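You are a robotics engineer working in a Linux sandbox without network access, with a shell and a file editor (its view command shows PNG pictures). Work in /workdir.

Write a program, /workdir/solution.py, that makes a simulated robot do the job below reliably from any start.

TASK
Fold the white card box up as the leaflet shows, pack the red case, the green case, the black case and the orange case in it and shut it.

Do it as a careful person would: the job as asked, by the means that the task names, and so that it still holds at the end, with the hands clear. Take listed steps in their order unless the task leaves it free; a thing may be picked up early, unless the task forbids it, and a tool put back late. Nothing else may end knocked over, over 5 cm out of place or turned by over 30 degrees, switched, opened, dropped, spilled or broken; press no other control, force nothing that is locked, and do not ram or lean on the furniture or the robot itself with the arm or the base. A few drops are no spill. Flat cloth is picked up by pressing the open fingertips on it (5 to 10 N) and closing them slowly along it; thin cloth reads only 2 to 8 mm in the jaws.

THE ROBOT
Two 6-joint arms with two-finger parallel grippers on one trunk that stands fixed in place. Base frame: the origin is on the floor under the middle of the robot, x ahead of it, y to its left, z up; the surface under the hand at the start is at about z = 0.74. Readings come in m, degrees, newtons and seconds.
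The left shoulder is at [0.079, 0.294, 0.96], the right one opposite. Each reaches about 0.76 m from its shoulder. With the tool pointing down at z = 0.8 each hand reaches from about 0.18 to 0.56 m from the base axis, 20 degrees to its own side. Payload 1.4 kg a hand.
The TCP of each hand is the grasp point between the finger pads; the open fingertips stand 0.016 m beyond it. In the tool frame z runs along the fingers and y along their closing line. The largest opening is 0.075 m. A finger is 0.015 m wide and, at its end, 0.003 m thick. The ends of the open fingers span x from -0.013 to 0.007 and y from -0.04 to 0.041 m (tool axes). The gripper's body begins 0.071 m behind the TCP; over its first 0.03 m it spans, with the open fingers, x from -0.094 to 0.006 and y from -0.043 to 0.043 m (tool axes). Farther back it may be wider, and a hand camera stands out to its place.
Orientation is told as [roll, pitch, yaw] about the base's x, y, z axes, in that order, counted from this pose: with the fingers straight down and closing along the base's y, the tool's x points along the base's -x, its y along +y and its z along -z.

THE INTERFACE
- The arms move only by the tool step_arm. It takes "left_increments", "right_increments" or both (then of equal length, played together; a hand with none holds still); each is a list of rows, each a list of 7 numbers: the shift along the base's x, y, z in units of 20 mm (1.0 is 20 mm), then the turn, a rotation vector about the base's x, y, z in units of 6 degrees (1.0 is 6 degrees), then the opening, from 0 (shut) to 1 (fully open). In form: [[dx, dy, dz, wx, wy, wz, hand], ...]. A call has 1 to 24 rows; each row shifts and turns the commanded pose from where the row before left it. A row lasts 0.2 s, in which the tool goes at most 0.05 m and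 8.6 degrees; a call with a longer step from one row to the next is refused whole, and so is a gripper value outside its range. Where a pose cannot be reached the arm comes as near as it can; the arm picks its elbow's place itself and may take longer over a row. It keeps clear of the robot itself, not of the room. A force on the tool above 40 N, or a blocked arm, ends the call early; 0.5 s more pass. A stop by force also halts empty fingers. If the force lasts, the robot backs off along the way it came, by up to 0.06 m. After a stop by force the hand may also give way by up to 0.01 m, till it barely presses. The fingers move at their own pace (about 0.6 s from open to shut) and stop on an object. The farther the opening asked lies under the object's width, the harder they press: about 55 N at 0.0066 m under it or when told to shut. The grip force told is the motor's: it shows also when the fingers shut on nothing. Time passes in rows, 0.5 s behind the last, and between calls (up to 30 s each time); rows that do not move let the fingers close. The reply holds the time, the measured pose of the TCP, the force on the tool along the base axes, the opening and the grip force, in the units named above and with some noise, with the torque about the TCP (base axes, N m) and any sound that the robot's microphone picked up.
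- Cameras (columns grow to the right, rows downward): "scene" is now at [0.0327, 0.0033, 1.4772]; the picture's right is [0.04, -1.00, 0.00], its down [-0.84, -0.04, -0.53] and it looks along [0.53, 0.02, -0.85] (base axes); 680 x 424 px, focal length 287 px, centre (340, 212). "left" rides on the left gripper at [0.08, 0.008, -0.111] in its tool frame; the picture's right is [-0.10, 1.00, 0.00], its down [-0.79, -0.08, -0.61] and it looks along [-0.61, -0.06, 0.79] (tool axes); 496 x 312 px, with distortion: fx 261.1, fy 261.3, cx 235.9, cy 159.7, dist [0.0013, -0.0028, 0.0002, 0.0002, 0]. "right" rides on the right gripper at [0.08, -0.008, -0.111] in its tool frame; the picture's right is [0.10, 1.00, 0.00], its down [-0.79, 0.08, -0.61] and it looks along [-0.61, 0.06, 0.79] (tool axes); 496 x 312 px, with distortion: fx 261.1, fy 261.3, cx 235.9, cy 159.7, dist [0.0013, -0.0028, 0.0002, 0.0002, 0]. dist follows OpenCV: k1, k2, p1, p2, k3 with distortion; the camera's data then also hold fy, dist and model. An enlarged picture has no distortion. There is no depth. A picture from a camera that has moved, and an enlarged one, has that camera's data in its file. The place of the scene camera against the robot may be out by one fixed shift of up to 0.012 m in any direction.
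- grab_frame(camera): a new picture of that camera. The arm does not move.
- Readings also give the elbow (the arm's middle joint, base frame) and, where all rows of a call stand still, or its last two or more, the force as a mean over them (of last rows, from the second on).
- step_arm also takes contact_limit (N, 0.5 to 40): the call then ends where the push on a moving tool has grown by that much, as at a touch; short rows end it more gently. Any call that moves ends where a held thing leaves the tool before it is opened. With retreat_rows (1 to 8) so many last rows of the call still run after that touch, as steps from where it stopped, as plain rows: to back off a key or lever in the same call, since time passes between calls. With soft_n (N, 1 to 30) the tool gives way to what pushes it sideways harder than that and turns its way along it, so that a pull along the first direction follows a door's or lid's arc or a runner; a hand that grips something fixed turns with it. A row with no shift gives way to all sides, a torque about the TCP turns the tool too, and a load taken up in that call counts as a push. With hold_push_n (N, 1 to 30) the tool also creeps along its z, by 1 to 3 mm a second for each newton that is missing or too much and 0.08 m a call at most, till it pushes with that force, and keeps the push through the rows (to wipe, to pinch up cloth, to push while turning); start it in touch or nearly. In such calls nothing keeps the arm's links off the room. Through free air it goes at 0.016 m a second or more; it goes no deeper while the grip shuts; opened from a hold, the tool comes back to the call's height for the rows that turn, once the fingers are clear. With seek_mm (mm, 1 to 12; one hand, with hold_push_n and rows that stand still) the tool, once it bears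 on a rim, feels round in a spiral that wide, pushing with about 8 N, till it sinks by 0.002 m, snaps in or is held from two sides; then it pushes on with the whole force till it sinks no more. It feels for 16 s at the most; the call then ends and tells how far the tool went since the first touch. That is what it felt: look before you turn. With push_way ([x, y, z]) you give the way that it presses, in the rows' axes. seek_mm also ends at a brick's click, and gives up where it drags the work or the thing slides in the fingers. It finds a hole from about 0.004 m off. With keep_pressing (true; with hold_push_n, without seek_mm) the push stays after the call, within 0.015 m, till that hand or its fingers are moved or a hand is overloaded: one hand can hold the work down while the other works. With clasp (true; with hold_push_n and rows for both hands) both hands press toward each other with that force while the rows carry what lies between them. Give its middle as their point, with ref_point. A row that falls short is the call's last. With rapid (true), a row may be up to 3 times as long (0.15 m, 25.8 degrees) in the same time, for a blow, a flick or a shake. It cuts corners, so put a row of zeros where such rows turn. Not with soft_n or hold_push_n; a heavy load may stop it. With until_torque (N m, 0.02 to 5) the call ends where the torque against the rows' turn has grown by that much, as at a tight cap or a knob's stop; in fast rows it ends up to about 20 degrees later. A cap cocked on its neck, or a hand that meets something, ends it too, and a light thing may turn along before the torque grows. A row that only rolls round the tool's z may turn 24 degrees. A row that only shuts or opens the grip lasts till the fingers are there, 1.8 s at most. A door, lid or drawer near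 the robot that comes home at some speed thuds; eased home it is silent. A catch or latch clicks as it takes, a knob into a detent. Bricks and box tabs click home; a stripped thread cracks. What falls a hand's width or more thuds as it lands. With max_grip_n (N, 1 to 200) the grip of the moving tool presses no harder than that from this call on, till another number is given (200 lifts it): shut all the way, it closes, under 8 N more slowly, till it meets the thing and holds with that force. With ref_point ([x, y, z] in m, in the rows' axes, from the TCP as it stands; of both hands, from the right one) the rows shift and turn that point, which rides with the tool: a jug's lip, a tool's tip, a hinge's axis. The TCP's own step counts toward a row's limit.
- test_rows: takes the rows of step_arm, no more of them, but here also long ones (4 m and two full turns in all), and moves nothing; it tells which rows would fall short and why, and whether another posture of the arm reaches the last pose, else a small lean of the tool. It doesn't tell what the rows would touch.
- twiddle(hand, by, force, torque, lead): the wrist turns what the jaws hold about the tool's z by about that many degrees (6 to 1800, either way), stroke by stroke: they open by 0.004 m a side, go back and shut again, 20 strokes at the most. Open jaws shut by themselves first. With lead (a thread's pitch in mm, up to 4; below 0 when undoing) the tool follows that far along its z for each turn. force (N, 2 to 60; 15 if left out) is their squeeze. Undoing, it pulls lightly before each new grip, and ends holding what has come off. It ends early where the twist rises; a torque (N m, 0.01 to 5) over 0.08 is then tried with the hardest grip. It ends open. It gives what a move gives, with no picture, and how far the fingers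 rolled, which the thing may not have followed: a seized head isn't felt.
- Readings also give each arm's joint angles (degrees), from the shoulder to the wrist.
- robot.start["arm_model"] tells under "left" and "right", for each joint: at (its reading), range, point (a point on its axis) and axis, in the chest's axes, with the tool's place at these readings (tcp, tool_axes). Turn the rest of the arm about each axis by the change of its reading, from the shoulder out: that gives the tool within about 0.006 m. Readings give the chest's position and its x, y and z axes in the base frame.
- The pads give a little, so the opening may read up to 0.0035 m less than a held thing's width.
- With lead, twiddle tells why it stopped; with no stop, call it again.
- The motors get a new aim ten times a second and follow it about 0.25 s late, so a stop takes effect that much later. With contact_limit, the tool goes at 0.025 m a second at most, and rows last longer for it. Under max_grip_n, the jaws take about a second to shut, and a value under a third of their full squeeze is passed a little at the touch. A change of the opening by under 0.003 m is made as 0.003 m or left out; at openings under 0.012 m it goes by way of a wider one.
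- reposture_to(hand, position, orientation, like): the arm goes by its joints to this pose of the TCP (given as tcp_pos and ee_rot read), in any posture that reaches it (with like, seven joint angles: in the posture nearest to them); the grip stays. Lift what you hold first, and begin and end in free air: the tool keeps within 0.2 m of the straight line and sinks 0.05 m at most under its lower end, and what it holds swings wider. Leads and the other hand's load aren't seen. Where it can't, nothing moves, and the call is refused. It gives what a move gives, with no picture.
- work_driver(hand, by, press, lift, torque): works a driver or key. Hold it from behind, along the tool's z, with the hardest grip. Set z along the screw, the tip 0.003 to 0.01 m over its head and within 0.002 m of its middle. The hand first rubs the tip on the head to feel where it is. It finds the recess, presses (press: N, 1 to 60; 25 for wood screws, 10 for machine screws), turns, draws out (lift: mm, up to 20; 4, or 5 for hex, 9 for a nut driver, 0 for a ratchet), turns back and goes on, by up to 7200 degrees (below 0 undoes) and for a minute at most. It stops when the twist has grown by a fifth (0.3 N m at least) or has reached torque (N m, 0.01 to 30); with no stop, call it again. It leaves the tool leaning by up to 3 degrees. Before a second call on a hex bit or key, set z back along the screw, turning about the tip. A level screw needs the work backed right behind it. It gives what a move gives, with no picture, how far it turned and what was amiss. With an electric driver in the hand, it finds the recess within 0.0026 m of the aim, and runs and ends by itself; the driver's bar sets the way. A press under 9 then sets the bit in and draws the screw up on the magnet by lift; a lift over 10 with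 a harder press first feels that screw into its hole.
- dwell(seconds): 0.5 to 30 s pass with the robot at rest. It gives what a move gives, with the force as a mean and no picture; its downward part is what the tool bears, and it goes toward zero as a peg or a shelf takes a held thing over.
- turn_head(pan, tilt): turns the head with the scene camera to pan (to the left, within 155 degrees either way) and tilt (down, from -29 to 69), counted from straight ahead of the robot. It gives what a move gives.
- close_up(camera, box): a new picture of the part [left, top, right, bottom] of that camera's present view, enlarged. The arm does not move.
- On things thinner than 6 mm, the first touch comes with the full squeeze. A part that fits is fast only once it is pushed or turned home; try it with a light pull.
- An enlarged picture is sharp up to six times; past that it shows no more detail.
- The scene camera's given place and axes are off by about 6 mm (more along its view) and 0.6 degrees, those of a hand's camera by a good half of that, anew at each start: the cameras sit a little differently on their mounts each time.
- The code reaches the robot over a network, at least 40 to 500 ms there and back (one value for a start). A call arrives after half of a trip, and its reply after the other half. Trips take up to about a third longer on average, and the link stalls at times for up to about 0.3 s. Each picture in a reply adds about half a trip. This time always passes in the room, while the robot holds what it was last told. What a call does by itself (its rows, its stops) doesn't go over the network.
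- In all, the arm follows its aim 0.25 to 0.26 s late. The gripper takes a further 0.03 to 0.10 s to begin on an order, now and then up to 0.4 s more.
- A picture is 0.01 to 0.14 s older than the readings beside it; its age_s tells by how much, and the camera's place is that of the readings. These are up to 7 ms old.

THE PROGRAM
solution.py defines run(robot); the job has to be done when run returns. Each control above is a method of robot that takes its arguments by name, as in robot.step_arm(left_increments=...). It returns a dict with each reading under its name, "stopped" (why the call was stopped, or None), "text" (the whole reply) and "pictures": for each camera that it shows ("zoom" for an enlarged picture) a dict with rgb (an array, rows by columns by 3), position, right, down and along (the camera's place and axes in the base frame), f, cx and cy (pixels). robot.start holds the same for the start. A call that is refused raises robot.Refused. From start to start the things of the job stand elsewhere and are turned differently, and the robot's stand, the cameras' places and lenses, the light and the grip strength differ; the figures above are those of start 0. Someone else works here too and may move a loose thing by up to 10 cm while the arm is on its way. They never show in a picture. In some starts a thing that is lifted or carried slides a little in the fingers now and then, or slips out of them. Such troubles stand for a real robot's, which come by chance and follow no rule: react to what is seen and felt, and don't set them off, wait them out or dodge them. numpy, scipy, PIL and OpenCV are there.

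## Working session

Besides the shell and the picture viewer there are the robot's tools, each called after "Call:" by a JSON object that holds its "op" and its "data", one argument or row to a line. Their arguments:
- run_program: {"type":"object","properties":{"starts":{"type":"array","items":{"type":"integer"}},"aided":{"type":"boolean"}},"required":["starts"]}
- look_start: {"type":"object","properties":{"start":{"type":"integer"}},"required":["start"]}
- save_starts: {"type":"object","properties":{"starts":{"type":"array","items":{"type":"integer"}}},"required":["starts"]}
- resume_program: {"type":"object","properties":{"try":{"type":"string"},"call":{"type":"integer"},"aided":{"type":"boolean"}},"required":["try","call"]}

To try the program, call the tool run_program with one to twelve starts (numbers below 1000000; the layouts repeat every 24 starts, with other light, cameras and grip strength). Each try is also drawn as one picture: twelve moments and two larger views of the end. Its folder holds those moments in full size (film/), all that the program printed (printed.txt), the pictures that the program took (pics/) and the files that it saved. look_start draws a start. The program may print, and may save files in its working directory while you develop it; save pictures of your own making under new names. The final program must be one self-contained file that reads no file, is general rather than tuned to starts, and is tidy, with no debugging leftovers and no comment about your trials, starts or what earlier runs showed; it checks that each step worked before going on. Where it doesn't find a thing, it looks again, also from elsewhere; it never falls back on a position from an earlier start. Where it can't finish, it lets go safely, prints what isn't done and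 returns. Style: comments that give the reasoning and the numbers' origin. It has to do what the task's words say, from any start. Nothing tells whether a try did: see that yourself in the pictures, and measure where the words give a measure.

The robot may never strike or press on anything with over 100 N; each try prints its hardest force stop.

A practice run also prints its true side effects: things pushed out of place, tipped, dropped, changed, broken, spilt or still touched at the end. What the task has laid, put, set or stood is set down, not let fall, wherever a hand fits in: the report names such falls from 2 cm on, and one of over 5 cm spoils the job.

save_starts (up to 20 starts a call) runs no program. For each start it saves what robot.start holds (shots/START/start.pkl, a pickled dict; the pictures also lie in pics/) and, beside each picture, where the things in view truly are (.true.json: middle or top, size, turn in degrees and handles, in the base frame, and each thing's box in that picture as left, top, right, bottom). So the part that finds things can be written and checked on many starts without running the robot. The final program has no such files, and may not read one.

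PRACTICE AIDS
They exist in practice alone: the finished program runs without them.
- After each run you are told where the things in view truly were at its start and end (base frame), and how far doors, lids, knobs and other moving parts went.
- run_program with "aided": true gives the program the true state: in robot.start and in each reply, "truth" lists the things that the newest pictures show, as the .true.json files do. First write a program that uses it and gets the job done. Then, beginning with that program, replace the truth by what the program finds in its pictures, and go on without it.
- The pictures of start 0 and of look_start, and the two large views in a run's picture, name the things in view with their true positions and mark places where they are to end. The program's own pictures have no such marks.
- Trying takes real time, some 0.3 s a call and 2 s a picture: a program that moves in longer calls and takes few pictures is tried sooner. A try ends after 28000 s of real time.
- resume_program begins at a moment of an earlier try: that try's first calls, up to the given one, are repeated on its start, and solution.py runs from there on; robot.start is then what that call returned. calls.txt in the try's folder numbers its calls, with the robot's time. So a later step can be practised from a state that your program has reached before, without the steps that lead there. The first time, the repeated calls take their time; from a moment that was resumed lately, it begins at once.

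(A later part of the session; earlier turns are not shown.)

```bash
cd /workdir && cat src/g_plan.py src/h_fold.py
```

```text
# ---------------------------------------------------------------- keeping clear

NOTHING = np.zeros((0, 3))
# Balls along the upper arm, forearm and wrist: shares of the six joints' points, then the radius.
LINK_BALLS = np.array([[0, .4, .6, 0, 0, 0, .04], [0, 0, 1, 0, 0, 0, .05], [0, 0, .8, .2, 0, 0, .04],
                       [0, 0, .6, .4, 0, 0, .04], [0, 0, .4, .6, 0, 0, .045], [0, 0, .2, .8, 0, 0, .055],
                       [0, 0, 0, 1, 0, 0, .055], [0, 0, 0, .5, .5, 0, .055], [0, 0, 0, 0, 1, 0, .055]])
# One hand's tool and its key waypoints, the other hand's hold, and the flight that takes both there.
Plan = namedtuple("Plan", "tool work hold paths")


def other(hand):
    return HANDS[hand == "left"]


def apart(a, b):
    """The least distance between two sets of balls."""
    return (np.linalg.norm(a[0][:, :, None] - b[0][:, None], axis=3) - a[1][:, None] - b[1]).min()


def finger_room(way, points):
    """About how far the nearest of these points is from the hand, by the gripper's given sizes."""
    if len(points) == 0:
        return 1.0
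    x, y, z = ((points - way.p) @ way.R).T
    y, back = abs(y) - way.gap / 2, -z
    thickness = np.interp(back, [0, 0.028, 0.08], [0.002, 0.007, 0.025])
    finger = np.max([z, x - 0.007, (-0.005 - back - x) * 0.7, -0.09 - x, y - thickness, -y], axis=0)
    body = np.max([0.085 - back, x - 0.01, -0.096 - x, y - 0.04], axis=0)
    camera = np.linalg.norm(np.c_[x - 0.08, y + way.gap / 2, z + 0.127], axis=1) - 0.026
    return min(finger.min(), body.min(), camera.min())


def tool_at(point, R, gap=0.0, finger=0, push=(0, 0, 0)):
    """The waypoint that puts the lowest corner of a fingertip (0: of both, shut) at a point."""
    corner = np.array([-0.006 * np.clip(R[2, 0] / 0.1, -1, 1), finger * gap / 2, 0])
    return Way(point - R @ corner, R, gap, push)


def ranked(options, least=0):
    """The options whose first entry, a score, is above least; the best first.

    Scores are margins in metres, less small costs for awkward poses that only decide between near equals.
    """
    return sorted((option for option in options if option[0] > least), key=lambda option: -option[0])


def best_of(options):
    """The best option, without its score."""
    for _, *choice in ranked(options):
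        return choice
    raise Trouble("there is no room for the hands")


class Hands(Eyes):
    """Moves from place to place, and the hold on the box."""

    def __init__(self, robot):
        super().__init__(robot)
        self.box, self.angles, self.cases, self.around = None, dict.fromkeys(PANELS, 0.0), {}, None
        self.walls = dict.fromkeys(HANDS, 0.45)     # free room on each side; till it is seen, the arms' own width
        self.wary = 0.0                             # margin added for a place that the box has yet to be brought to

    def balls(self, hand, *ways):
        """Centres and radii of balls round the arm at these waypoints, the fingers' ends left out.

        There are two sets of centres: the true pose, and the command, which lies beyond it under
        a push. The robot's own check for self-contact goes by the command.
        """
        arm, true, told, radii = self.arm[hand], [], [], []
        for way in ways:
            g = way.gap * 500   # in mm and tool axes: the gripper's body, the camera and its stalk, then each finger
            on_tool = np.array([(-45, 0, -112, 50), (-45, 0, -150, 38), (80, 0, -127, 24), (35, 0, -125, 14)] + [
                ball for s in (1, -1) for ball in
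                [(-10, s * (g + 3), -25, 16), (-22, s * (g + 8), -55, 28), (-40, s * (g + 8), -95, 32)]]) / 1000
            q = arm.joints(way.p, way.R)
            if q is None:
                raise Trouble(f"the {hand} arm is too short")
            for found, angles, shift in ((true, q + arm.offset, arm.shift), (told, q + bending(hand, q, way.push), 0)):
                joints, _, p, R = chain(hand, angles)
                found.append(np.vstack([p + on_tool[:, :3] @ R.T, LINK_BALLS[:, :6] @ joints]) + shift)
            radii.append(np.r_[on_tool[:, 3], LINK_BALLS[:, 6]])
        return np.array([np.vstack(true), np.vstack(told)]), np.concatenate(radii)

    def room(self, hand, ways, points=NOTHING, above=0.025):
        """The least margin (m) to joint limits, the robot's plate, the wall, these points, and a height above the table."""
        least = min(self.arm[hand].spare(w.p, w.R) - 2 for w in ways) * 0.002   # a degree counts as 2 mm
        for way in ways:
            if least < self.wary:
                break
            centres, radii = self.balls(hand, way)
            # The plate that carries the shoulders reaches out to x = 0.155 and up to z = 0.895.
            plate = np.hypot(np.maximum(centres[..., 0] - 0.155, 0), np.maximum(centres[..., 2] - 0.895, 0)) - radii
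            table = (centres[0, :, 2] - radii)[:4] - TABLE - above
            least = min(least, plate.min(), table.min(), self.off_wall(hand, centres, radii), finger_room(way, points) + self.wary)
        return least - self.wary

    def off_wall(self, hand, centres, radii):
        return self.walls[hand] - 0.025 - (centres[0, :, 1] * SIDE[hand] + radii).max()

    def berth(self, hand):
        """Where a hand waits, out of the head camera's way."""
        return Way((0.27, min(0.4, self.walls[hand] - 0.12) * SIDE[hand], 0.93), DOWN, self.arm[hand].goal.gap)

    def obstacles(self, leave=(), changes={}):
        """Points on what stands up of the box, and on the other things near it."""
        near = self.around.points[np.linalg.norm(self.around.points - self.box.origin, axis=1) < 0.42]
        return np.vstack([self.box(standing_edges({**self.angles, **changes}, leave)), near])

    def swing(self, hand, a, b):
        """Waypoints from a to b with the joints turning evenly."""
        arm = self.arm[hand]
        qa, qb = arm.joints(a.p, a.R), arm.joints(b.p, b.R)
        if qa is None or qb is None:
            return [b]
        count = int(deg(abs(qb - qa).max()) / 4) + 1
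        ways = []
        for t in np.arange(1, count + 1) / count:
            p, R = arm.true(qa + t * (qb - qa))
            p[2] = max(p[2], a.p[2] + t * (b.p[2] - a.p[2]))
            ways.append(self.drawn_in(hand, Way(p, R, a.gap + t * (b.gap - a.gap))))
        return ways

    def drawn_in(self, hand, way):
        """The waypoint, brought nearer to the shoulder if the arm is too short for it, and kept off the wall."""
        arm, inward = self.arm[hand], unit([0.06 - way.p[0], 0.3 * SIDE[hand] - way.p[1], 0])
        for near in (way.moved(k * 0.005 * inward) for k in range(24)):
            if arm.spare(near.p, near.R) > 1:
                clear = near.moved(0, min(self.off_wall(hand, *self.balls(hand, near)), 0) * SIDE[hand], 0)
                return clear if arm.spare(clear.p, clear.R) > 1 else near
        return way

    def raised(self, hand, way):
        """The same pose, above the box and the other things."""
        height = TABLE + max(0.085, standing_edges(self.angles)[:, 2].max(initial=0) + 0.035)
        return self.drawn_in(hand, way.moved(0, 0, max(height - way.p[2], 0)))

    def routes(self, hand, start, end):
        """Ways up, across and down: direct, drawn aside, and by the parking place."""
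        first, last = self.raised(hand, start), self.raised(hand, end)
        aside = [self.raised(hand, w.moved(0, 0.06 * SIDE[hand], 0)) for w in (first, last)]
        for stops in ([], aside, [self.berth(hand)]):
            if all(self.arm[hand].spare(w.p, w.R) > 0 for w in stops):
                across = [w for a, b in zip([first] + stops, stops + [last]) for w in self.swing(hand, a, b)]
                yield [first] + across + [end.moved(0, 0, 0)]

    def flights(self, ends):
        """Paths that take one hand or both to their waypoints, together or in turn: the roomiest first."""
        options = {h: self.routes(h, self.arm[h].goal, ends[h]) if h in ends else [[self.arm[h].goal]] for h in HANDS}
        options = [[(route, [self.balls(h, w) for w in route], min([self.room(h, [w]) for w in route[1:-2:2]] + [0.0]))
                    for route in routes if all(self.arm[h].joints(w.p, w.R) is not None for w in route)]
                   for h, routes in options.items()]
        found = []
        for (left, left_balls, left_room), (right, right_balls, right_room) in product(*options):
            n, m = len(left), len(right)
            together, steps = np.linspace((0, 0), (n - 1, m - 1), max(n, m)).round().T, np.arange(n + m - 1)
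            orders = [together, (steps, steps - n + 1), (steps - m + 1, steps)]
            for i, k in orders[:3 if len(ends) == 2 else 1]:
                i, k = np.clip(i, 0, n - 1).astype(int), np.clip(k, 0, m - 1).astype(int)
                gaps = [apart(left_balls[a], right_balls[b]) for a, b in zip(i[::2], k[::2])]
                tight = np.sum(np.maximum(0.05 - np.array(gaps), 0) ** 2)
                paths = {"left": [left[a] for a in i], "right": [right[b] for b in k]}
                found.append((10 * tight - left_room - right_room + 2e-4 * len(i), {h: paths[h] for h in ends}))
        return [paths for _, paths in sorted(found, key=lambda option: option[0])]

    def allowed(self, paths, then):
        """Ask the robot whether it would pass through these poses, each hand a little nearer to the other."""
        rows = {}
        try:
            for h, path in paths.items():
                count = min(len(path), 24 - len(then.get(h, [])))
                ways = [path[i] for i in np.linspace(0, len(path) - 1, count).round().astype(int)] + then.get(h, [])
                nearer = (0.003 + self.wary) * bool(then)
                rows[h + "_increments"] = self.arm[h].trial_rows(ways, [0, -nearer * SIDE[h], 0])
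            text = self.robot.test_rows(**rows)["text"]
        except (self.robot.Refused, Trouble):
            return False
        if "fall short" in text: log('      ', text[:200].replace('\n', ' '))  #dev
        return "fall short" not in text

    def flight(self, ends, then={}, tries=8):
        """The first of the flights that the robot allows, along with the work that is to follow; or None."""
        return next((paths for paths in self.flights(ends)[:tries] if self.allowed(paths, then)), None)

    def fly(self, ends):
        paths = self.flight(ends)
        if paths is None:
            raise Trouble("there is no free way for the arms")
        self.travel(paths)

    def reach(self, options):
        """Fly to the start of the best of these options (score, hand, waypoints) that the robot allows."""
        for _, hand, ways in ranked(options)[:12]:
            paths = self.flight({hand: ways[0]}, {hand: ways}, 2)
            if paths:
                self.travel(paths)
                return hand, ways
        raise Trouble("there is no room for the hands")

    def park(self, hands=HANDS):
        """Out of the way. If no flight is free, the hands rise by what a swing may sink, and swing there."""
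        ends = {h: self.berth(h) for h in hands}
        away = {h: end for h, end in ends.items() if np.linalg.norm(self.arm[h].goal.p - end.p) > 0.02}
        paths = away and self.flight(away)
        if paths:
            self.travel(paths)
        for h in [] if paths else away:
            self.adrift.add(h)
            with suppress(Trouble):
                self.move({h: self.drawn_in(h, self.raised(h, self.arm[h].goal).moved(0, 0, 0.05))})
        for h in 2 * list(hands):   # one hand may have to clear the way for the other
            if h in self.adrift and self.arm[h].pose()[0][2] > TABLE + 0.08:
                self.swing_to(h, ends[h])

    def holds(self, hand, spots, force, points=None):
        """Poses for pressing on one of these spots of the card, each with its margin and a cost."""
        points = self.obstacles() if points is None else points
        poses = product(enumerate(spots), range(-120, 121, 30), (-35, -20, 0, 20, 35), (-25, -12, 0, 15))
        for (rank, spot), yaw, roll, pitch in poses:
            way = tool_at(self.box(*spot, CARD), from_angles(roll, pitch, yaw), push=(0, 0, -force))
            margin = min(self.room(hand, [way], points), self.on_table(way.p))
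            yield margin, 2e-5 * np.hypot(roll, pitch) + 0.001 * rank, way

    def presses(self, holds):
        """Either hand's holds as options (score, hand, waypoints) for a press on its own."""
        return [(min(margin, 0.01) / (1 + 100 * cost), hand, [way.moved(0, 0, 0.012), way])
                for hand in HANDS for margin, cost, way in holds(hand)]

    def on_table(self, point):
        """The margin of a fingertip at this point to the table's front edge."""
        return point[0] - self.around.front - 0.012 - self.wary

    def team_up(self, tools, holds):
        """Join the best tools (score, tool, work) of each hand with the other hand's holds that keep clear of the work."""
        options = []
        for hand in HANDS:
            best = ranked(option for option in tools if option[1].hand == hand)[:2]
            usable = [(margin, cost, way, self.balls(other(hand), way))
                      for margin, cost, way in (holds(other(hand)) if best else ()) if margin > 0]
            for score, tool, work in best:
                busy, pairs = self.balls(hand, *work), []
                for margin, cost, way, there in usable:
                    gap = apart(there, busy) - self.wary
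                    if gap > 0:
                        pairs.append((score + min(margin, gap, 0.015) + 0.05 * min(gap, 0.05) - cost, tool, work, way))
                options += ranked(pairs, -1)[:3]
        return self.confirm(options)

    def confirm(self, options):
        """The best of the options (score, tool, work, hold) that the robot itself would go through."""
        for _, tool, work, hold in ranked(options, -1)[:8]:
            ends = {tool.hand: work[0].moved(0, 0, 0.01), other(tool.hand): hold.moved(0, 0, 0.012)}
            paths = self.flight(ends, {tool.hand: work, other(tool.hand): [hold] * len(work)}, 2)
            if paths:
                log('  plan', round(_, 4), tool.hand, {k: v for k, v in vars(tool).items() if k in ('flip', 'lean', 'pitch')})  #dev
                return Plan(tool, work, hold, paths)
        raise Trouble("there is no room for the hands")

    def check_box(self):
        """Has the box stayed where it was seen? If not, the table shows inside its outline."""
        view = self.look_at(self.box(extent(self.angles)))
        showing = Sight(view).misfit(self.box, self.angles)[0]
        log('  check', round(showing, 2))  #dev
        if showing > 1.5:       # a good fit gives next to nothing
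            raise Moved("the box has been moved")

    def take_hold(self, plan):
        """Both hands to the work; one then presses the box on the table with its shut fingers."""
        hand = other(plan.tool.hand)
        self.travel(plan.paths)
        self.settle([hand])
        self.check_box()
        self.move({hand: [plan.hold.moved(0, 0, 0), plan.hold]}, step=0.005)

    def let_go(self, hand):
        """Ease the push off before lifting, so that the arm doesn't spring away."""
        self.move({hand: [Way(), self.arm[hand].goal.moved(0, 0, 0.01)]})


# ---------------------------------------------------------------- folding a panel up from the table
# A crease springs back to about 0.6 x (its farthest bend - 12 degrees), so sides and wings are
# bent as far as they go. The flap is bent to 90 only: it has to point down into the box later.

def fold_recipe(name):
    """Spots for the holding hand (box frame), its force, and the angle to bend to.

    With friction of 0.3 under the card and 0.5 on it, a hold of 22 N stands a push of about 17 N.
    A side can be bent to 133 degrees before the hand meets the floor, and a wing till it lies flat.
    """
    away = -np.sign(PANELS[name][1][1])
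    if "side" in name:
        return [(0, 0.035 * away), (0, 0.01 * away)], 22, 133
    if "wing" in name:
        return [(0.135, 0.03 * away), (0.135, 0), (0.17, 0.03 * away)], 22, 176
    if name == "flap":
        return [(0.13, 0), (0.13, 0.04), (0.13, -0.04)], 22, 90
    return [(0.02, 0), (0.02, 0.02), (0.02, -0.02), (0.03, 0)], 16, 78


class Crease:
    """Waypoints for one finger's inner face at a crease, in the upright plane across it.

    flip picks the finger, and lean tilts the hand along the crease. r is the distance outward
    from the crease and z the height above the table.
    """

    def __init__(self, box, name, hand, flip, lean, along=0.0):
        _, middle, out, outline = PANELS[name]
        self.name, self.hand, self.flip, self.lean, self.along = name, hand, flip, lean, along
        self.site = Frame(*box(middle)[:2], box.yaw + np.arctan2(out[1], out[0]))
        self.length = max(((PANELS[n][3] - middle) @ out).max() for n in family(name))
        # Force at the edge that makes the crease yield: it takes 1.2 N m for each metre of its length.
        self.lift = 1.2 * np.ptp(outline @ np.cross([0, 0, 1], out)) / self.length
        # Friction on the edge gives half of the press; the holding hand stands 16 N.
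        self.press = min(3.8 * self.lift, 16)
        self.table, self.shift, self.rest = 0.0, 0.0, 0.0   # what touching has told of z and r; the angle at rest

    def at(self, r, z, push=(0, 0), tilt=9, gap=0.045):
        """The fingertip at r and z. Tilted by 9 degrees, it meets the card with its very end."""
        R = self.site.R @ rot_y(rad(tilt)) @ rot_x(rad(-self.flip * self.lean)) @ from_angles(0, 0, -90 * self.flip)
        point = self.site(r + self.shift, self.along, z + self.table)
        return tool_at(point, R, gap, self.flip, self.site.R @ [push[0], 0, push[1]])

    def finger(self, arm):
        """r and z of the working fingertip."""
        p, R = arm.pose()
        r, _, z = self.site.local(2 * p - tool_at(p, R, arm.goal.gap, self.flip).p)
        return r - self.shift, z - self.table

    def strain(self, angle):
        """The share of its full resistance that the crease gives at an angle."""
        return np.clip((angle - self.rest) / (0.7 * self.rest + 14), 0, 1)

    def edge(self, angle, depth, press):
        """The fingertip depth below the panel's edge, pressing toward the crease and lifting by friction."""
        c, s = np.cos(rad(angle)), np.sin(rad(angle))
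        lift = self.lift * (self.strain(angle) if self.rest else min(1, 0.5 + angle / 20)) * (1 - angle / 500)
        push = (-press * c - lift * s, -press * s + lift * c)
        return self.at(self.length * c + CARD / 2 * s - 0.1 * depth, self.length * s - depth, push)

    def down(self, angle, effort=1.0):
        """The fingertip on the panel's outer face, pushing about square to it.

        The push leans toward the crease while the panel is upright, so that the finger gets a
        deeper hold, and away from it later, so that the finger doesn't slide off backward.
        """
        c, s = np.cos(rad(angle)), np.sin(rad(angle))
        force, reach = effort * self.lift / 0.66, 0.66 * self.length     # two thirds of the way to the edge
        inward = np.interp(angle, [90, 120, 160], [0.25, 0, -0.25])
        push = force * np.array([-s - inward * c, c - inward * s])
        return self.at(reach * c + CARD / 2 * s, reach * s + CARD / 2 * (1 - c), push)

    def work(self, top):
        """The key poses of the fold."""
        ways = [self.at(self.length + 0.012, 0), self.edge(25, 0, self.press), self.edge(min(top, 90), 0.012, 0)]
        if self.name == "front wall":
            return ways + [self.at(0.046, 0.01, tilt=-17), self.at(0.013, 0.047, tilt=0), self.at(0.006, 0.025, tilt=0)]
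        return ways + [self.down(min(top, 150))]


class Folder(Hands):
    """One hand holds the card down, and a finger of the other folds a panel."""

    def plan_fold(self, name):
        """A leaning finger pries badly. It may lean far only for the sides, before the box has a wall to be moved by."""
        spots, force, top = fold_recipe(name)
        points, tools = self.obstacles(family(name)), []
        for hand, flip, lean in product(HANDS, (1, -1), (0, 12, -12) + (24, -24) * (name in SIDES)):
            crease = Crease(self.box, name, hand, flip, lean)
            work = crease.work(top)
            margin = min(self.room(hand, work, points), 0.012, self.on_table(crease.site(crease.length + 0.012, 0, 0)))
            tools.append((margin * (1 - abs(lean) / 50), crease, work))
        return self.team_up(tools, lambda hand: self.holds(hand, spots, force))

    def fold(self, plan):
        crease = plan.tool
        self.take_hold(plan)
        self.bend(crease, self.loosen(crease), fold_recipe(crease.name)[2])
        self.let_go(other(crease.hand))

    def reach_edge(self, crease, angle, depth):
        """Bring the fingertip to the edge of a panel that stands at this angle; a flat one along the table."""
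        hand = crease.hand
        r, z = crease.length * np.cos(rad(angle)), crease.length * np.sin(rad(angle)) - depth
        down = 0 if angle else -6
        self.move({hand: [crease.at(r + 0.012, z), crease.at(r + 0.010, z, (0, down))]}, step=0.005)
        if down:
            crease.table += crease.finger(self.arm[hand])[1]
        self.move({hand: crease.at(r, z, (-1 + 0.5 * down, down))}, step=0.004)

    def pry(self, crease, top):
        """Lift a flat panel's edge by friction to top degrees, and ease it down again; gives the angle reached."""
        hand, length, angle, aim, more = crease.hand, crease.length, 0.0, 0.0, 0.0
        self.reach_edge(crease, 0, 0)
        self.move({hand: crease.at(length, 0, (-crease.press, -6))})
        aside = self.arm[hand].miss() * [1, 1, 0]   # the finger stays where it has met the edge
        for _ in range(20):
            aim = np.clip(angle + 5, aim, top + 2)
            way = crease.edge(aim, 0, crease.press)
            way.p += aside
            way.push[2] += more
            self.move({hand: way})
            self.trace(crease)  #dev
            r, z = crease.finger(self.arm[hand])
            if r < length - 0.025:
                raise Trouble(f"the finger slipped off the {crease.name}")
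            angle = deg(np.arcsin(min(z / length, 1)))
            if angle > top:
                break
            more -= SOFTEST * self.arm[hand].miss()[2]
        self.move({hand: [crease.edge(3, 0, 0.7 * crease.press), crease.at(length + 0.010, 0.003)]}, step=0.004)
        self.peek(crease.name)  #dev
        return angle

    def loosen(self, crease):
        """Pry a flat panel far enough that a gap of 5 mm or more stays under its edge; gives its angle then."""
        if crease.length * np.sin(rad(self.angles[crease.name])) > 0.009:
            return self.angles[crease.name]
        # A first small lift leaves half a millimetre, which lets the finger in deeper. It then holds
        # up to a slope of 30 degrees. The front wall's three creases share that bend and keep little of it.
        if crease.name == "front wall":
            self.pry(crease, 13)
            self.pry(crease, 27)
            return 4.5
        self.pry(crease, 9)
        return max(0.6 * (self.pry(crease, 25) - 13), 7)

    def bend(self, crease, start, top):
        """Get under the raised edge, push the panel on to top degrees, and ease it back.

        Let go at once, the panel snaps back and loses some of its set.
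        """
        hand, length = crease.hand, crease.length
        depth = min(length * np.sin(rad(start)) - 0.001, 0.35 * length)
        crease.rest = start

        def lifting(angle):
            return crease.edge(angle, depth, crease.lift * np.interp(angle, [20, 60], [1.5, 0.3]))

        self.reach_edge(crease, start, depth)
        if start < 25:
            self.move({hand: lifting(start)}, step=0.004)
            crease.shift += np.clip(crease.finger(self.arm[hand])[0] - length * np.cos(rad(start + 5)), -0.006, 0.006)
        ways = [lifting(a) for a in np.arange(start, 60, 8.0)]
        ways += [crease.down(a, crease.strain(a) * np.interp(a, [85, 115], [0.85, 1]))
                 for a in np.linspace(max(start, 80), min(top, 164), 9)]
        self.crease = crease  #dev
        if self.follow(hand, dense(ways, 0.004)) and top > 164:
            self.move({hand: crease.down(top, 1.7)}, step=0.0015)
        self.trace(crease); self.peek(crease.name)  #dev
        r, z = crease.finger(self.arm[hand])
        reached = min(deg(np.arctan2(z, r)) % 360, top)
        crease.rest = 0.6 * (reached - 12)
        self.move({hand: [crease.down(a, 0.8 * crease.strain(a)) for a in np.linspace(reached - 10, max(crease.rest - 20, 10), 6)]}, step=0.003)
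```

```bash
cd /workdir && cat src/i_ears.py src/k_wall.py src/l_lid.py
```

```text
# ---------------------------------------------------------------- the ears

class Gate:
    """The two fingers astride a side wall: the inner one sweeps the ear in, the outer one backs the wall."""

    # mm beyond the ear's crease and inward from the wall, opening, outward lean, push along and across
    SWEEP = [(40, -26, 20, 17, 0, 0), (40, 0, 20, 17, 0, 0.8), (33, 18, 24, 17, -0.6, 0.7), (20, 27, 55, 10, -1.2, 0),
             (2, 27, 60, 4, -1.4, -0.5), (-11, 26, 60, 3, -1.4, -0.6), (-12, 25, 28, 3, -1.4, 0), (-28, 25, 28, 3, -2.3, 0)]
    PINCH = [(-28, 1.5, 0, 3, -1, 0)]
    BACK = [(-28, 25, 28, 3, 0, 0), (-12, 25, 28, 3, 0, 0), (-4, 28, 55, 3, 0, 0), (12, 28, 55, 3, 0, 0)]

    def __init__(self, name, hand, flip, pitch):
        self.name, self.hand, self.flip, self.pitch = name, hand, flip, pitch
        self.end, self.side = np.sign(PANELS[name][1][:2])

    def axes(self, beyond):
        """The tool's axes, and how far the finger's leading edge stands before its middle at the ear's top."""
        pitch = self.pitch * np.interp(beyond, [15, 40], [1, 0.4 if self.pitch > 15 else 1])
        R = rot_y(rad(self.end * pitch)) @ from_angles(0, 0, 90 - 90 * self.flip)
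        corners, edges = np.array([[6, 0, 0], [-6, 0, 0]]) @ R.T, np.array([[0, 0, -1], [-1, 0, -1]]) @ R.T
        top = np.interp(beyond, [20, 40], [17, 10])     # mm above the fingertip: the ear's end is chamfered
        rim = np.vstack([corners, corners + edges * ((top - corners[:, 2:]) / edges[:, 2:])])
        return R, (-self.end * rim[:, 0]).max()

    def ways(self, box, table):
        """Waypoints by the inner finger's leading edge, its tip 22 mm above the table."""
        out = []
        for beyond, inward, gap, lean, along, across in table:
            R, lead = self.axes(beyond)
            R = rot_x(rad(-self.side * lean)) @ R
            point = np.array([self.end * (58.5 + beyond + lead), self.side * (86.5 - inward), 22])
            middle = (point + gap / 2 * self.side * R[:, 1] * np.sign(R[1, 1])) / 1000
            out.append(Way(box(middle), box.R @ R, gap / 1000, box.R @ [self.end * along, -self.side * across, 0]))
        return out


class Ears(Folder):
    """A back ear is pinched flat against its side wall, and springs back to a right angle.

    A front ear is bent less, so that it will press against the front wall and stay out of the inner wall's way.
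    """

    def plan_ear(self, name):
        points, tools = self.obstacles(family(PANELS[name][0])), []
        away = -np.sign(PANELS[name][1][1])
        for hand, flip, pitch in product(HANDS, (1, -1), (-20, -10, 0, 10, 20, 30)):
            gate = Gate(name, hand, flip, pitch)
            # An ear that is half folded already is met on its way.
            work = gate.ways(self.box, Gate.SWEEP[3 if self.angles[name] > 62 else 0:])
            margin = min(self.room(hand, work[:-3] + work[-1:], points), 0.006)
            tools.append((0.02 + margin - 5e-4 * gate.axes(0)[1] - 5e-5 * abs(pitch) if margin > 0 else 0, gate, work))
        return self.team_up(tools, lambda hand: self.holds(hand, [(0, 0.04 * away), (0, 0.02 * away)], 16))

    def fold_ear(self, plan):
        gate, hand = plan.tool, plan.tool.hand
        self.take_hold(plan)
        self.move({hand: [plan.work[0].moved(0, 0, 0)] + plan.work[1:]}, step=0.006)
        self.peek(gate.name)  #dev
        if "back" in gate.name:
            self.move({hand: gate.ways(self.box, Gate.PINCH)}, step=0.003, rest=2, max_grip_n=15)
        self.move({hand: gate.ways(self.box, Gate.BACK)}, step=0.004)
        self.let_go(other(hand))


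# ---------------------------------------------------------------- the front wall

class Roller(Ears):
    """The front wall is kinked at its top, rolled over the ears, and pressed till its tabs click."""

    def kink(self, plan):
        """Stand the wall up, pinch it just above its top crease, and lay it back with that part kept upright."""
        crease, hand = plan.tool, plan.tool.hand

        def held(wall, tilt, gap=0.0, push=(0, 0)):     # the wall's top crease is 46 mm from its foot
            return crease.at(0.046 * np.cos(rad(wall)) + gap / 2, 0.046 * np.sin(rad(wall)) + CARD / 2, push, tilt, gap)

        self.take_hold(plan)
        start = self.loosen(crease)
        depth = min(crease.length * np.sin(rad(start)), 0.016)
        self.reach_edge(crease, start, depth)
        self.move({hand: [crease.edge(angle, max(depth, deeper), crease.lift * np.interp(angle, [10, 60], [1.8, 0.3]))
                          for angle, deeper in zip(np.linspace(start, 78, 6), np.linspace(depth, 0.012, 6))]}, step=0.004)
        self.trace(crease); self.peek('front wall')  #dev
        self.move({hand: 2 * [held(78, 9, 0.02, (-1, 0))] + [held(78, 9)]}, step=0.006, max_grip_n=30, rest=3)
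        self.trace(crease); self.peek('front wall')  #dev
        if self.arm[hand].gap < CARD / 3:
            raise Trouble("the fingers missed the front wall")
        self.move({hand: [held(55, -5), held(30, -12), held(8, -17, 0, (0, -2))]}, step=0.004, spin=3.0, rest=1)
        self.trace(crease); self.peek('front wall')  #dev
        self.move({hand: [held(20, -10), held(33, 0)]}, step=0.004, spin=3.0)
        self.move({hand: held(33, 0, 0.03)}, rest=2)
        self.move({hand: self.arm[hand].goal.moved(0, 0, 0.06)})
        self.let_go(other(hand))

    def plan_roll(self, name):
        """The rolling hand must also leave room for all that the other one does meanwhile."""
        spots, force, _ = fold_recipe(name)
        points, tools = self.obstacles(family(name) + family("left side") + family("right side")), []
        for hand, flip, (lean, along) in product(HANDS, (1, -1), ((0, 0), (0, 0.02), (0, -0.02), (12, 0), (-12, 0))):
            roll = Roll(self.box, name, hand, flip, lean, along)
            work = roll.ways(Roll.OVER)[::2]
            margin = min(self.room(hand, work + roll.ways(Roll.HOME)[-1:], points), 0.012)
            for options in self.helps(roll) if margin > 0 else ():
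                margin = min(margin, max((option[0] for option in options), default=0))
            if margin > 0:
                tools.append((margin * (1 - abs(lean) / 60 - 2 * abs(along)), roll, work))
        return self.team_up(tools, lambda hand: self.holds(hand, spots, force))

    def roll(self, plan):
        """The outer finger stands the wall up, then the inner one rolls its upper part down over the ears."""
        roll, hand, helper = plan.tool, plan.tool.hand, other(plan.tool.hand)
        *sides, top = self.helps(roll)
        self.take_hold(plan)
        self.move({hand: roll.ways(Roll.OVER)}, step=0.005)
        self.trace(roll); self.peek('front wall')  #dev
        self.angles.update(Roll.HALF_WAY)
        self.let_go(helper)
        for _ in range(3):
            for options in sides:
                away, pressing = self.reach(options)[1]
                self.move({helper: pressing}, step=0.005, rest=1)
                self.move({helper: away}, step=0.006)
            self.trace(roll); self.peek('front wall')  #dev
            self.park([helper])
            self.move({hand: roll.ways(Roll.UPRIGHT)}, step=0.003, max_grip_n=200)
            self.trace(roll); self.peek('front wall')  #dev
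            self.move({hand: roll.ways(Roll.HOME)}, step=0.004)
            self.trace(roll); self.peek('front wall')  #dev
            if roll.finger(self.arm[hand])[1] < 0.015:
                break
            # An ear has been dragged under the inner wall; easing off lets the next presses free it.
            self.move({hand: roll.ways(Roll.EASED)}, step=0.005)
        else:
            raise Trouble("the inner wall doesn't go down")
        self.lock(roll, top)

    def seat_tabs(self, plan):
        """A wall that stays up but hasn't clicked is taken between the fingers and pressed once more."""
        roll, hand = plan.tool, plan.tool.hand
        ways = roll.ways(Roll.ASTRIDE + Roll.HOME[-1:])
        self.fly({hand: ways[0]})
        self.settle([hand])
        self.check_box()
        self.move({hand: ways[1:]}, step=0.006, max_grip_n=200)
        self.lock(roll, list(self.helps(roll))[-1])

    def lock(self, roll, presses):
        """One hand pinches the doubled wall; the other presses on its top, harder and harder, till the tabs click."""
        hand = roll.hand
        self.clicked = False
        self.move({hand: roll.ways(Roll.PINCH)}, rest=4, step=0.005)
        self.trace(roll); self.peek('front wall')  #dev
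        self.angles.update(LOCKED)
        # The wall is 9 mm thick: the grip eases to about 10 N so that the inner wall can sink.
        self.move({hand: Way(gap=0.0075, push=(0, 0, -2))}, rest=2)
        helper, (_, way) = self.reach(presses)
        self.settle([helper])
        self.move({helper: way.moved(0, 0, 0)}, step=0.005)
        for force in (10, 16, 21, 25, 28, 31):      # a push fit takes up to about 25 N
            self.move({helper: Way(push=(0, 0, -force))}, rest=2)
            log('   press', force, (self.box.local(self.arm[helper].pose()[0]) * 1000).round(), self.clicked); self.peek('front wall')  #dev
            if self.clicked:
                break
        # The pinch opens while the press lasts: tabs that it has drawn past their slots then spring back into them.
        self.move({hand: Way(gap=0.03)}, rest=3)
        self.let_go(helper)
        self.move({hand: Way(gap=GAP)}, rest=1)

    def helps(self, roll):
        """Options (score, hand, waypoints) for the other hand's three presses: on each side, then on the wall's top."""
        waiting = self.balls(roll.hand, *roll.ways(Roll.OVER[-1:] + Roll.EASED))
        for name in SIDES:
            yield list(self.side_presses(other(roll.hand), name, waiting))
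        yield list(self.top_presses(other(roll.hand), self.balls(roll.hand, *roll.ways(Roll.PINCH))))

    def side_presses(self, hand, name, there):
        """A side wall is pushed upright for a moment, so that its ear slips under the wall's top."""
        points = self.obstacles([name], Roll.HALF_WAY)
        for flip, lean, along in product((1, -1), range(-30, 31, 10), (0, 0.015, 0.03)):
            crease = Crease(self.box, name, hand, flip, lean, -np.sign(PANELS[name][1][1]) * along)
            ways = [crease.at(0.026, 0.028, (0, 0), 5, 0.04), crease.at(0.001, 0.028, (-2.2, 0), 0, 0.03)]
            margin = min(self.room(hand, ways, points), 0.008)
            if margin > 0:
                margin = min(margin, apart(self.balls(hand, *ways), there)) + 0.012     # the balls are that much too big
                yield margin - 0.05 * along - 2e-5 * abs(lean), hand, ways

    def top_presses(self, hand, there):
        """Shut fingers lean over the floor, with their sloping edge across the wall's top, as level as it may be."""
        spots = (-0.07, -0.055, -0.04, 0.04, 0.055, 0.07)
        for v, yaw, pitch, roll in product(spots, range(-30, 31, 15), (20, 28, 36), range(-20, 21, 10)):
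            R = self.box.R @ from_angles(roll, pitch, yaw)
            way = Way(self.box(-0.055, v, 0.048) - R @ [-0.014, 0, -0.008], R, 0.0, (0, 0, -20))
            margin = min(self.room(hand, [way.moved(0, 0, 0)]), 0.01)
            if margin > 0:
                margin += min(apart(self.balls(hand, way.moved(0, 0, 0)), there), 0.015)
                yield margin - 1e-4 * abs(roll) - 3e-4 * (36 - pitch) - 0.05 * abs(v), hand, [way.moved(0, 0, 0.012), way]

    def paddles(self, hand):
        """Holds with the end of the shut fingers' sloping edge on the top of the front wall."""
        for v, yaw, pitch, roll in product((-0.05, -0.025, 0, 0.025, 0.05), range(150, 211, 15), (28, 36), (-15, 0, 15)):
            R = self.box.R @ from_angles(roll, pitch, yaw)
            way = Way(self.box(-0.051, v, 0.046) - R @ [-0.006, 0, 0], R, 0.0, self.box.R @ [3.5, 0, -24])
            margin = min(self.room(hand, [way]) - 0.002, self.on_table(way.p))
            yield margin, 1e-4 * (abs(roll) + 0.3 * abs(yaw - 180)) + 0.2 * abs(v), way


class Roll(Crease):
    """The fingers astride the front wall."""

    # r and z (mm) of the inner fingertip, the hand's tilt, opening (mm), push outward and upward.
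    # The path is that of the inner wall as its creases turn; the pushes are what they resist with.
    OVER = [(72, 50, 20, 44, 0, 0), (53, 53, 20, 44, -0.5, 0), (33, 61, 20, 44, -1.4, 0), (12, 65, 20, 44, -2, -1.2),
            (-9, 61, 20, 44, -2, -3), (-24, 54, 20, 43, -1.5, -6)]
    UPRIGHT = [(-31, 51, 15, 33, -2, -6)]
    EASED = [(-27, 55, 20, 42, -2, -5)]
    HOME = [(-30, 36, 8, 31, -0.5, -7.5), (-27, 25, 0, 30, 1, -6.5), (-31, 13, 0, 33, 0.5, -6), (-31, 3, 0, 33, 0, -4)]
    ASTRIDE = [(-31, 56, 0, 46, 0, 0), (-31, 20, 0, 44, 0, 0)]
    PINCH = [(-4, 3, 0, 0, 0, -2)]
    HALF_WAY = {"front wall": 78, "wall top": 66, "inner wall": 19}   # the wall's angles at the end of OVER

    def ways(self, table):
        return [self.at((r + gap * np.cos(rad(tilt))) / 1000, (z - gap * np.sin(rad(tilt))) / 1000, push, tilt, gap / 1000)
                for r, z, tilt, gap, *push in table]


# ---------------------------------------------------------------- the lid

LID, HEIGHT = 0.112, 0.0445     # the lid's length, and the height of its crease on the upright back wall
AJAR = 29                       # degrees: below 19, the flap's edge can't swing over the front wall


class Hinge(Crease):
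    """The back wall and the lid as one chain, pushed by the fingers from behind."""

    TILT, REACH, SPAN = 32, 0.06, 0.066

    def __init__(self, box, hand, flip, lean):
        super().__init__(box, "back wall", hand, flip, lean)

    def at(self, r, z, push=(0, 0), gap=0.0):
        return super().at(r, z, push, self.TILT, gap)

    def on_flap(self, angle, flap, gap=0.0, lift=0.0, off=0.0):
        """The fingers astride the flap, 18 mm deep less off, with the back wall raised by angle.

        The push is square to the lid: the back wall's crease then has the longer lever and
        yields, while the lid's own only flexes by some 9 degrees.
        """
        slopes = rad(np.cumsum([angle, min(angle, 9) * (lift > 0), flap]))
        r, z = np.array([np.cos(slopes), np.sin(slopes)]) @ [0.043, LID, 0.017 + off]
        way = Crease.at(self, r, z + CARD / 2, lift * np.array([-np.sin(slopes[1]), np.cos(slopes[1])]), 90 - deg(slopes[2]), 0.0)
        way.p, way.gap = self.site(r, self.along, z + CARD / 2), gap
        return way

    def on_lid(self, slope, gap=0.0):
        """The leading fingertip on the lid, slope degrees open; the other one trails by gap."""
        c, s = np.cos(rad(slope)), np.sin(rad(slope))
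        r, z = -self.REACH * c + CARD / 2 * s, HEIGHT + self.REACH * s + CARD / 2 * c
        push = (-np.interp(slope, [24, 45, 90], [0.9, 1.4, 3.1]), -3 * min(2 * c, 1))
        return self.at(r + gap * np.cos(rad(self.TILT)), z - gap * np.sin(rad(self.TILT)), push, gap)

    def astride(self, slope, push=(0, 0), gap=SPAN):
        """One fingertip on the lid and one behind the back wall, which it touches unless the gap is wider."""
        tilt = max(self.TILT, slope + 10)
        c, s = np.cos(rad(tilt)), np.sin(rad(tilt))
        r = CARD / 2 - self.SPAN * c
        z = HEIGHT + CARD / 2 - r * np.tan(rad(slope))
        return Crease.at(self, r + gap * c, z - gap * s, np.add(push, (0, -3)), tilt, gap)


class Tuck(Crease):
    """The shut fingers on the flap's outer face, from the front."""

    def __init__(self, box, hand, flip, lean, rest):
        super().__init__(box, "front wall", hand, flip, lean)
        self.rest = rest

    def on_flap(self, slope, bend, off=0.0):
        """With the lid slope degrees open and the flap bent by bend; off is a distance from its face.

        The push points along the lid as nearly as friction allows, so that it doesn't drive the lid down.
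        """
        lever, c, s = 0.024, np.cos(rad(bend - slope)), np.sin(rad(bend - slope))
        r = LID * np.cos(rad(slope)) + lever * c + (CARD / 2 + off) * s - 0.123
        z = HEIGHT + LID * np.sin(rad(slope)) - lever * s + (CARD / 2 + off) * c
        force, drag = 0.17 / lever * self.strain(bend), np.tan(rad(np.clip(90 - bend, 0, 20)))
        return self.at(r, z, -force * np.array([s + drag * c, c - drag * s]), 35, 0.0)


class Closer(Roller):
    """One hand brings the lid over from behind; the other holds the box, then tucks the flap in."""

    def tucks(self, hand):
        options = []
        for flip, lean in product((1, -1), (0, 12, -12)):
            tuck = Tuck(self.box, hand, flip, lean, np.clip(self.angles["flap"], 35, 48))
            margin = min(self.room(hand, [tuck.on_flap(AJAR, tuck.rest), tuck.on_flap(17, 100)]), 0.015)
            options.append((margin * (1 - abs(lean) / 60), tuck))
        return options

    def plan_lid(self, name):
        flap, tools = self.angles["flap"], []
        points = self.obstacles(PANELS.keys() - {"floor"})
        for hand, flip, lean in product(HANDS, (1, -1), (0, 12, -12)):
            hinge = Hinge(self.box, hand, flip, lean)
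            work = [hinge.at(0.16, 0.05), hinge.on_lid(90), hinge.on_lid(40)]
            if self.angles["back wall"] < 18:
                work = [hinge.on_flap(0, flap, 0.024, 0, 0.03), hinge.on_flap(0, flap), hinge.on_flap(55, flap, 0, 1.3)] + work
            margin = min(self.room(hand, work + [hinge.astride(AJAR + 2, (-7, 0)), hinge.astride(0, (0, -6))], points), 0.015)
            if margin > 0 and max(score for score, _ in self.tucks(other(hand))) > 0:
                tools.append((margin * (1 - abs(lean) / 60), hinge, work))
        return self.team_up(tools, self.paddles)

    def close_lid(self, plan):
        hinge, back, front = plan.tool, plan.tool.hand, other(plan.tool.hand)
        self.take_hold(plan)
        if self.angles["back wall"] < 18:
            self.lift_lid(hinge)
        self.move({back: [hinge.at(0.16, 0.05), hinge.at(0.12, 0.05, (-1, 0)), hinge.at(0.09, 0.055, (-1.8, 0)), hinge.at(0.062, 0.058, (-2.2, 0)),
                          hinge.at(0.045, 0.08, (-2.2, 0)), hinge.at(0.02, 0.098, (-2.2, 0))]}, step=0.008)
        self.trace(hinge); self.peek('back wall')  #dev
        self.move({back: [hinge.on_lid(s) for s in (90, 75, 60, 50, 40)] + [hinge.on_lid(40, GAP)]}, step=0.006)
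        self.trace(hinge); self.peek('back wall')  #dev
        self.let_go(front)
        self.move({front: self.arm[front].goal.moved(self.box.R @ [-0.06, 0, 0.02])})
        self.move({back: [hinge.on_lid(AJAR + 4, GAP), hinge.astride(AJAR + 3, (-1, 0), GAP), hinge.astride(AJAR + 2, (-1, 0))]}, step=0.005)
        self.trace(hinge); self.peek('back wall')  #dev
        self.angles.update({"back wall": 90, "lid": 66})
        self.tuck_in(hinge, *best_of(self.tucks(front)))
        self.let_go(back)

    def lift_lid(self, hinge):
        """Lift the lid by its flap, so that it stays high enough for the fingers to get under it."""
        hand, flap = hinge.hand, self.angles["flap"]
        self.move({hand: [hinge.on_flap(0, flap, 0.024, 0, 0.03), hinge.on_flap(0, flap, 0.024)]}, step=0.008)
        self.move({hand: Way(gap=0.0)}, rest=4, max_grip_n=15)
        self.trace(hinge); self.peek('back wall')  #dev
        if self.arm[hand].gap < 0.001:
            raise Trouble("the fingers missed the flap")
        self.move({hand: [hinge.on_flap(a, flap, 0, 1.3 * min(a / 12, 1)) for a in (4, 9, 16, 24, 34, 44, 55)]}, step=0.008, spin=3.0)
        self.trace(hinge); self.peek('back wall')  #dev
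        self.move({hand: [hinge.on_flap(44, flap, 0, 0.8), hinge.on_flap(27, flap), hinge.on_flap(27, flap, 0.03)]}, step=0.008, spin=3.0, rest=1)
        self.move({hand: [hinge.on_flap(27, flap, 0.03, 0, 0.03), hinge.at(0.19, 0.11), hinge.at(0.16, 0.05)]})

    def tuck_in(self, hinge, tuck):
        """Bend the flap past square, so that its edge clears the front wall, and press the lid down."""
        back, front = hinge.hand, tuck.hand
        outward, stiffen, bend = hinge.site.R[:, 0], [0.0], 101

        def backing(way, slope=AJAR + 2):
            """The hand behind the box answers the push on the flap, and keeps its place."""
            stiffen[0] -= 0.7 * SOFTEST * self.arm[back].miss() @ outward
            return {back: hinge.astride(slope, (stiffen[0] - max(way.push @ outward, 1), 0))}

        self.fly({front: tuck.on_flap(AJAR, tuck.rest, 0.02)})
        self.crease = tuck  #dev
        self.follow(front, dense([tuck.on_flap(AJAR, a) for a in np.linspace(tuck.rest, bend, 8)], 0.003), backing=backing)
        self.trace(hinge); self.peek('back wall')  #dev
        low = tuck.on_flap(17, bend)
        low.push = self.arm[front].goal.push + [0, 0, -1]
        behind = backing(low, 14)[back]
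        self.move({front: low, back: [behind, Way(push=behind.push + [0, 0, -4])]}, step=0.003)
        self.trace(tuck); self.trace(hinge); self.peek('back wall')  #dev
        self.move({front: Way(), back: hinge.astride(11, (-1, -3))}, step=0.003)
        self.move({front: low.moved([0, 0, 0.015] - 0.03 * outward)})
        self.trace(hinge); self.peek('back wall')  #dev
        self.move({back: hinge.astride(0, (-1, -5))}, step=0.003)
        self.trace(hinge); self.peek('back wall')  #dev

    def press_lid(self):
        """Press a lid home that stands only a little open."""
        hand, ways = self.reach([(score, hand, [way.moved(0, 0, 0.09), Way(way.p + [0, 0, HEIGHT - CARD / 2], way.R, 0.0, way.push)])
                                 for score, hand, (_, way) in self.presses(lambda h: self.holds(h, [(-0.02, 0)], 10, NOTHING))])
        self.check_box()
        self.move({hand: ways[1]}, step=0.004, rest=1)
        self.let_go(hand)
```

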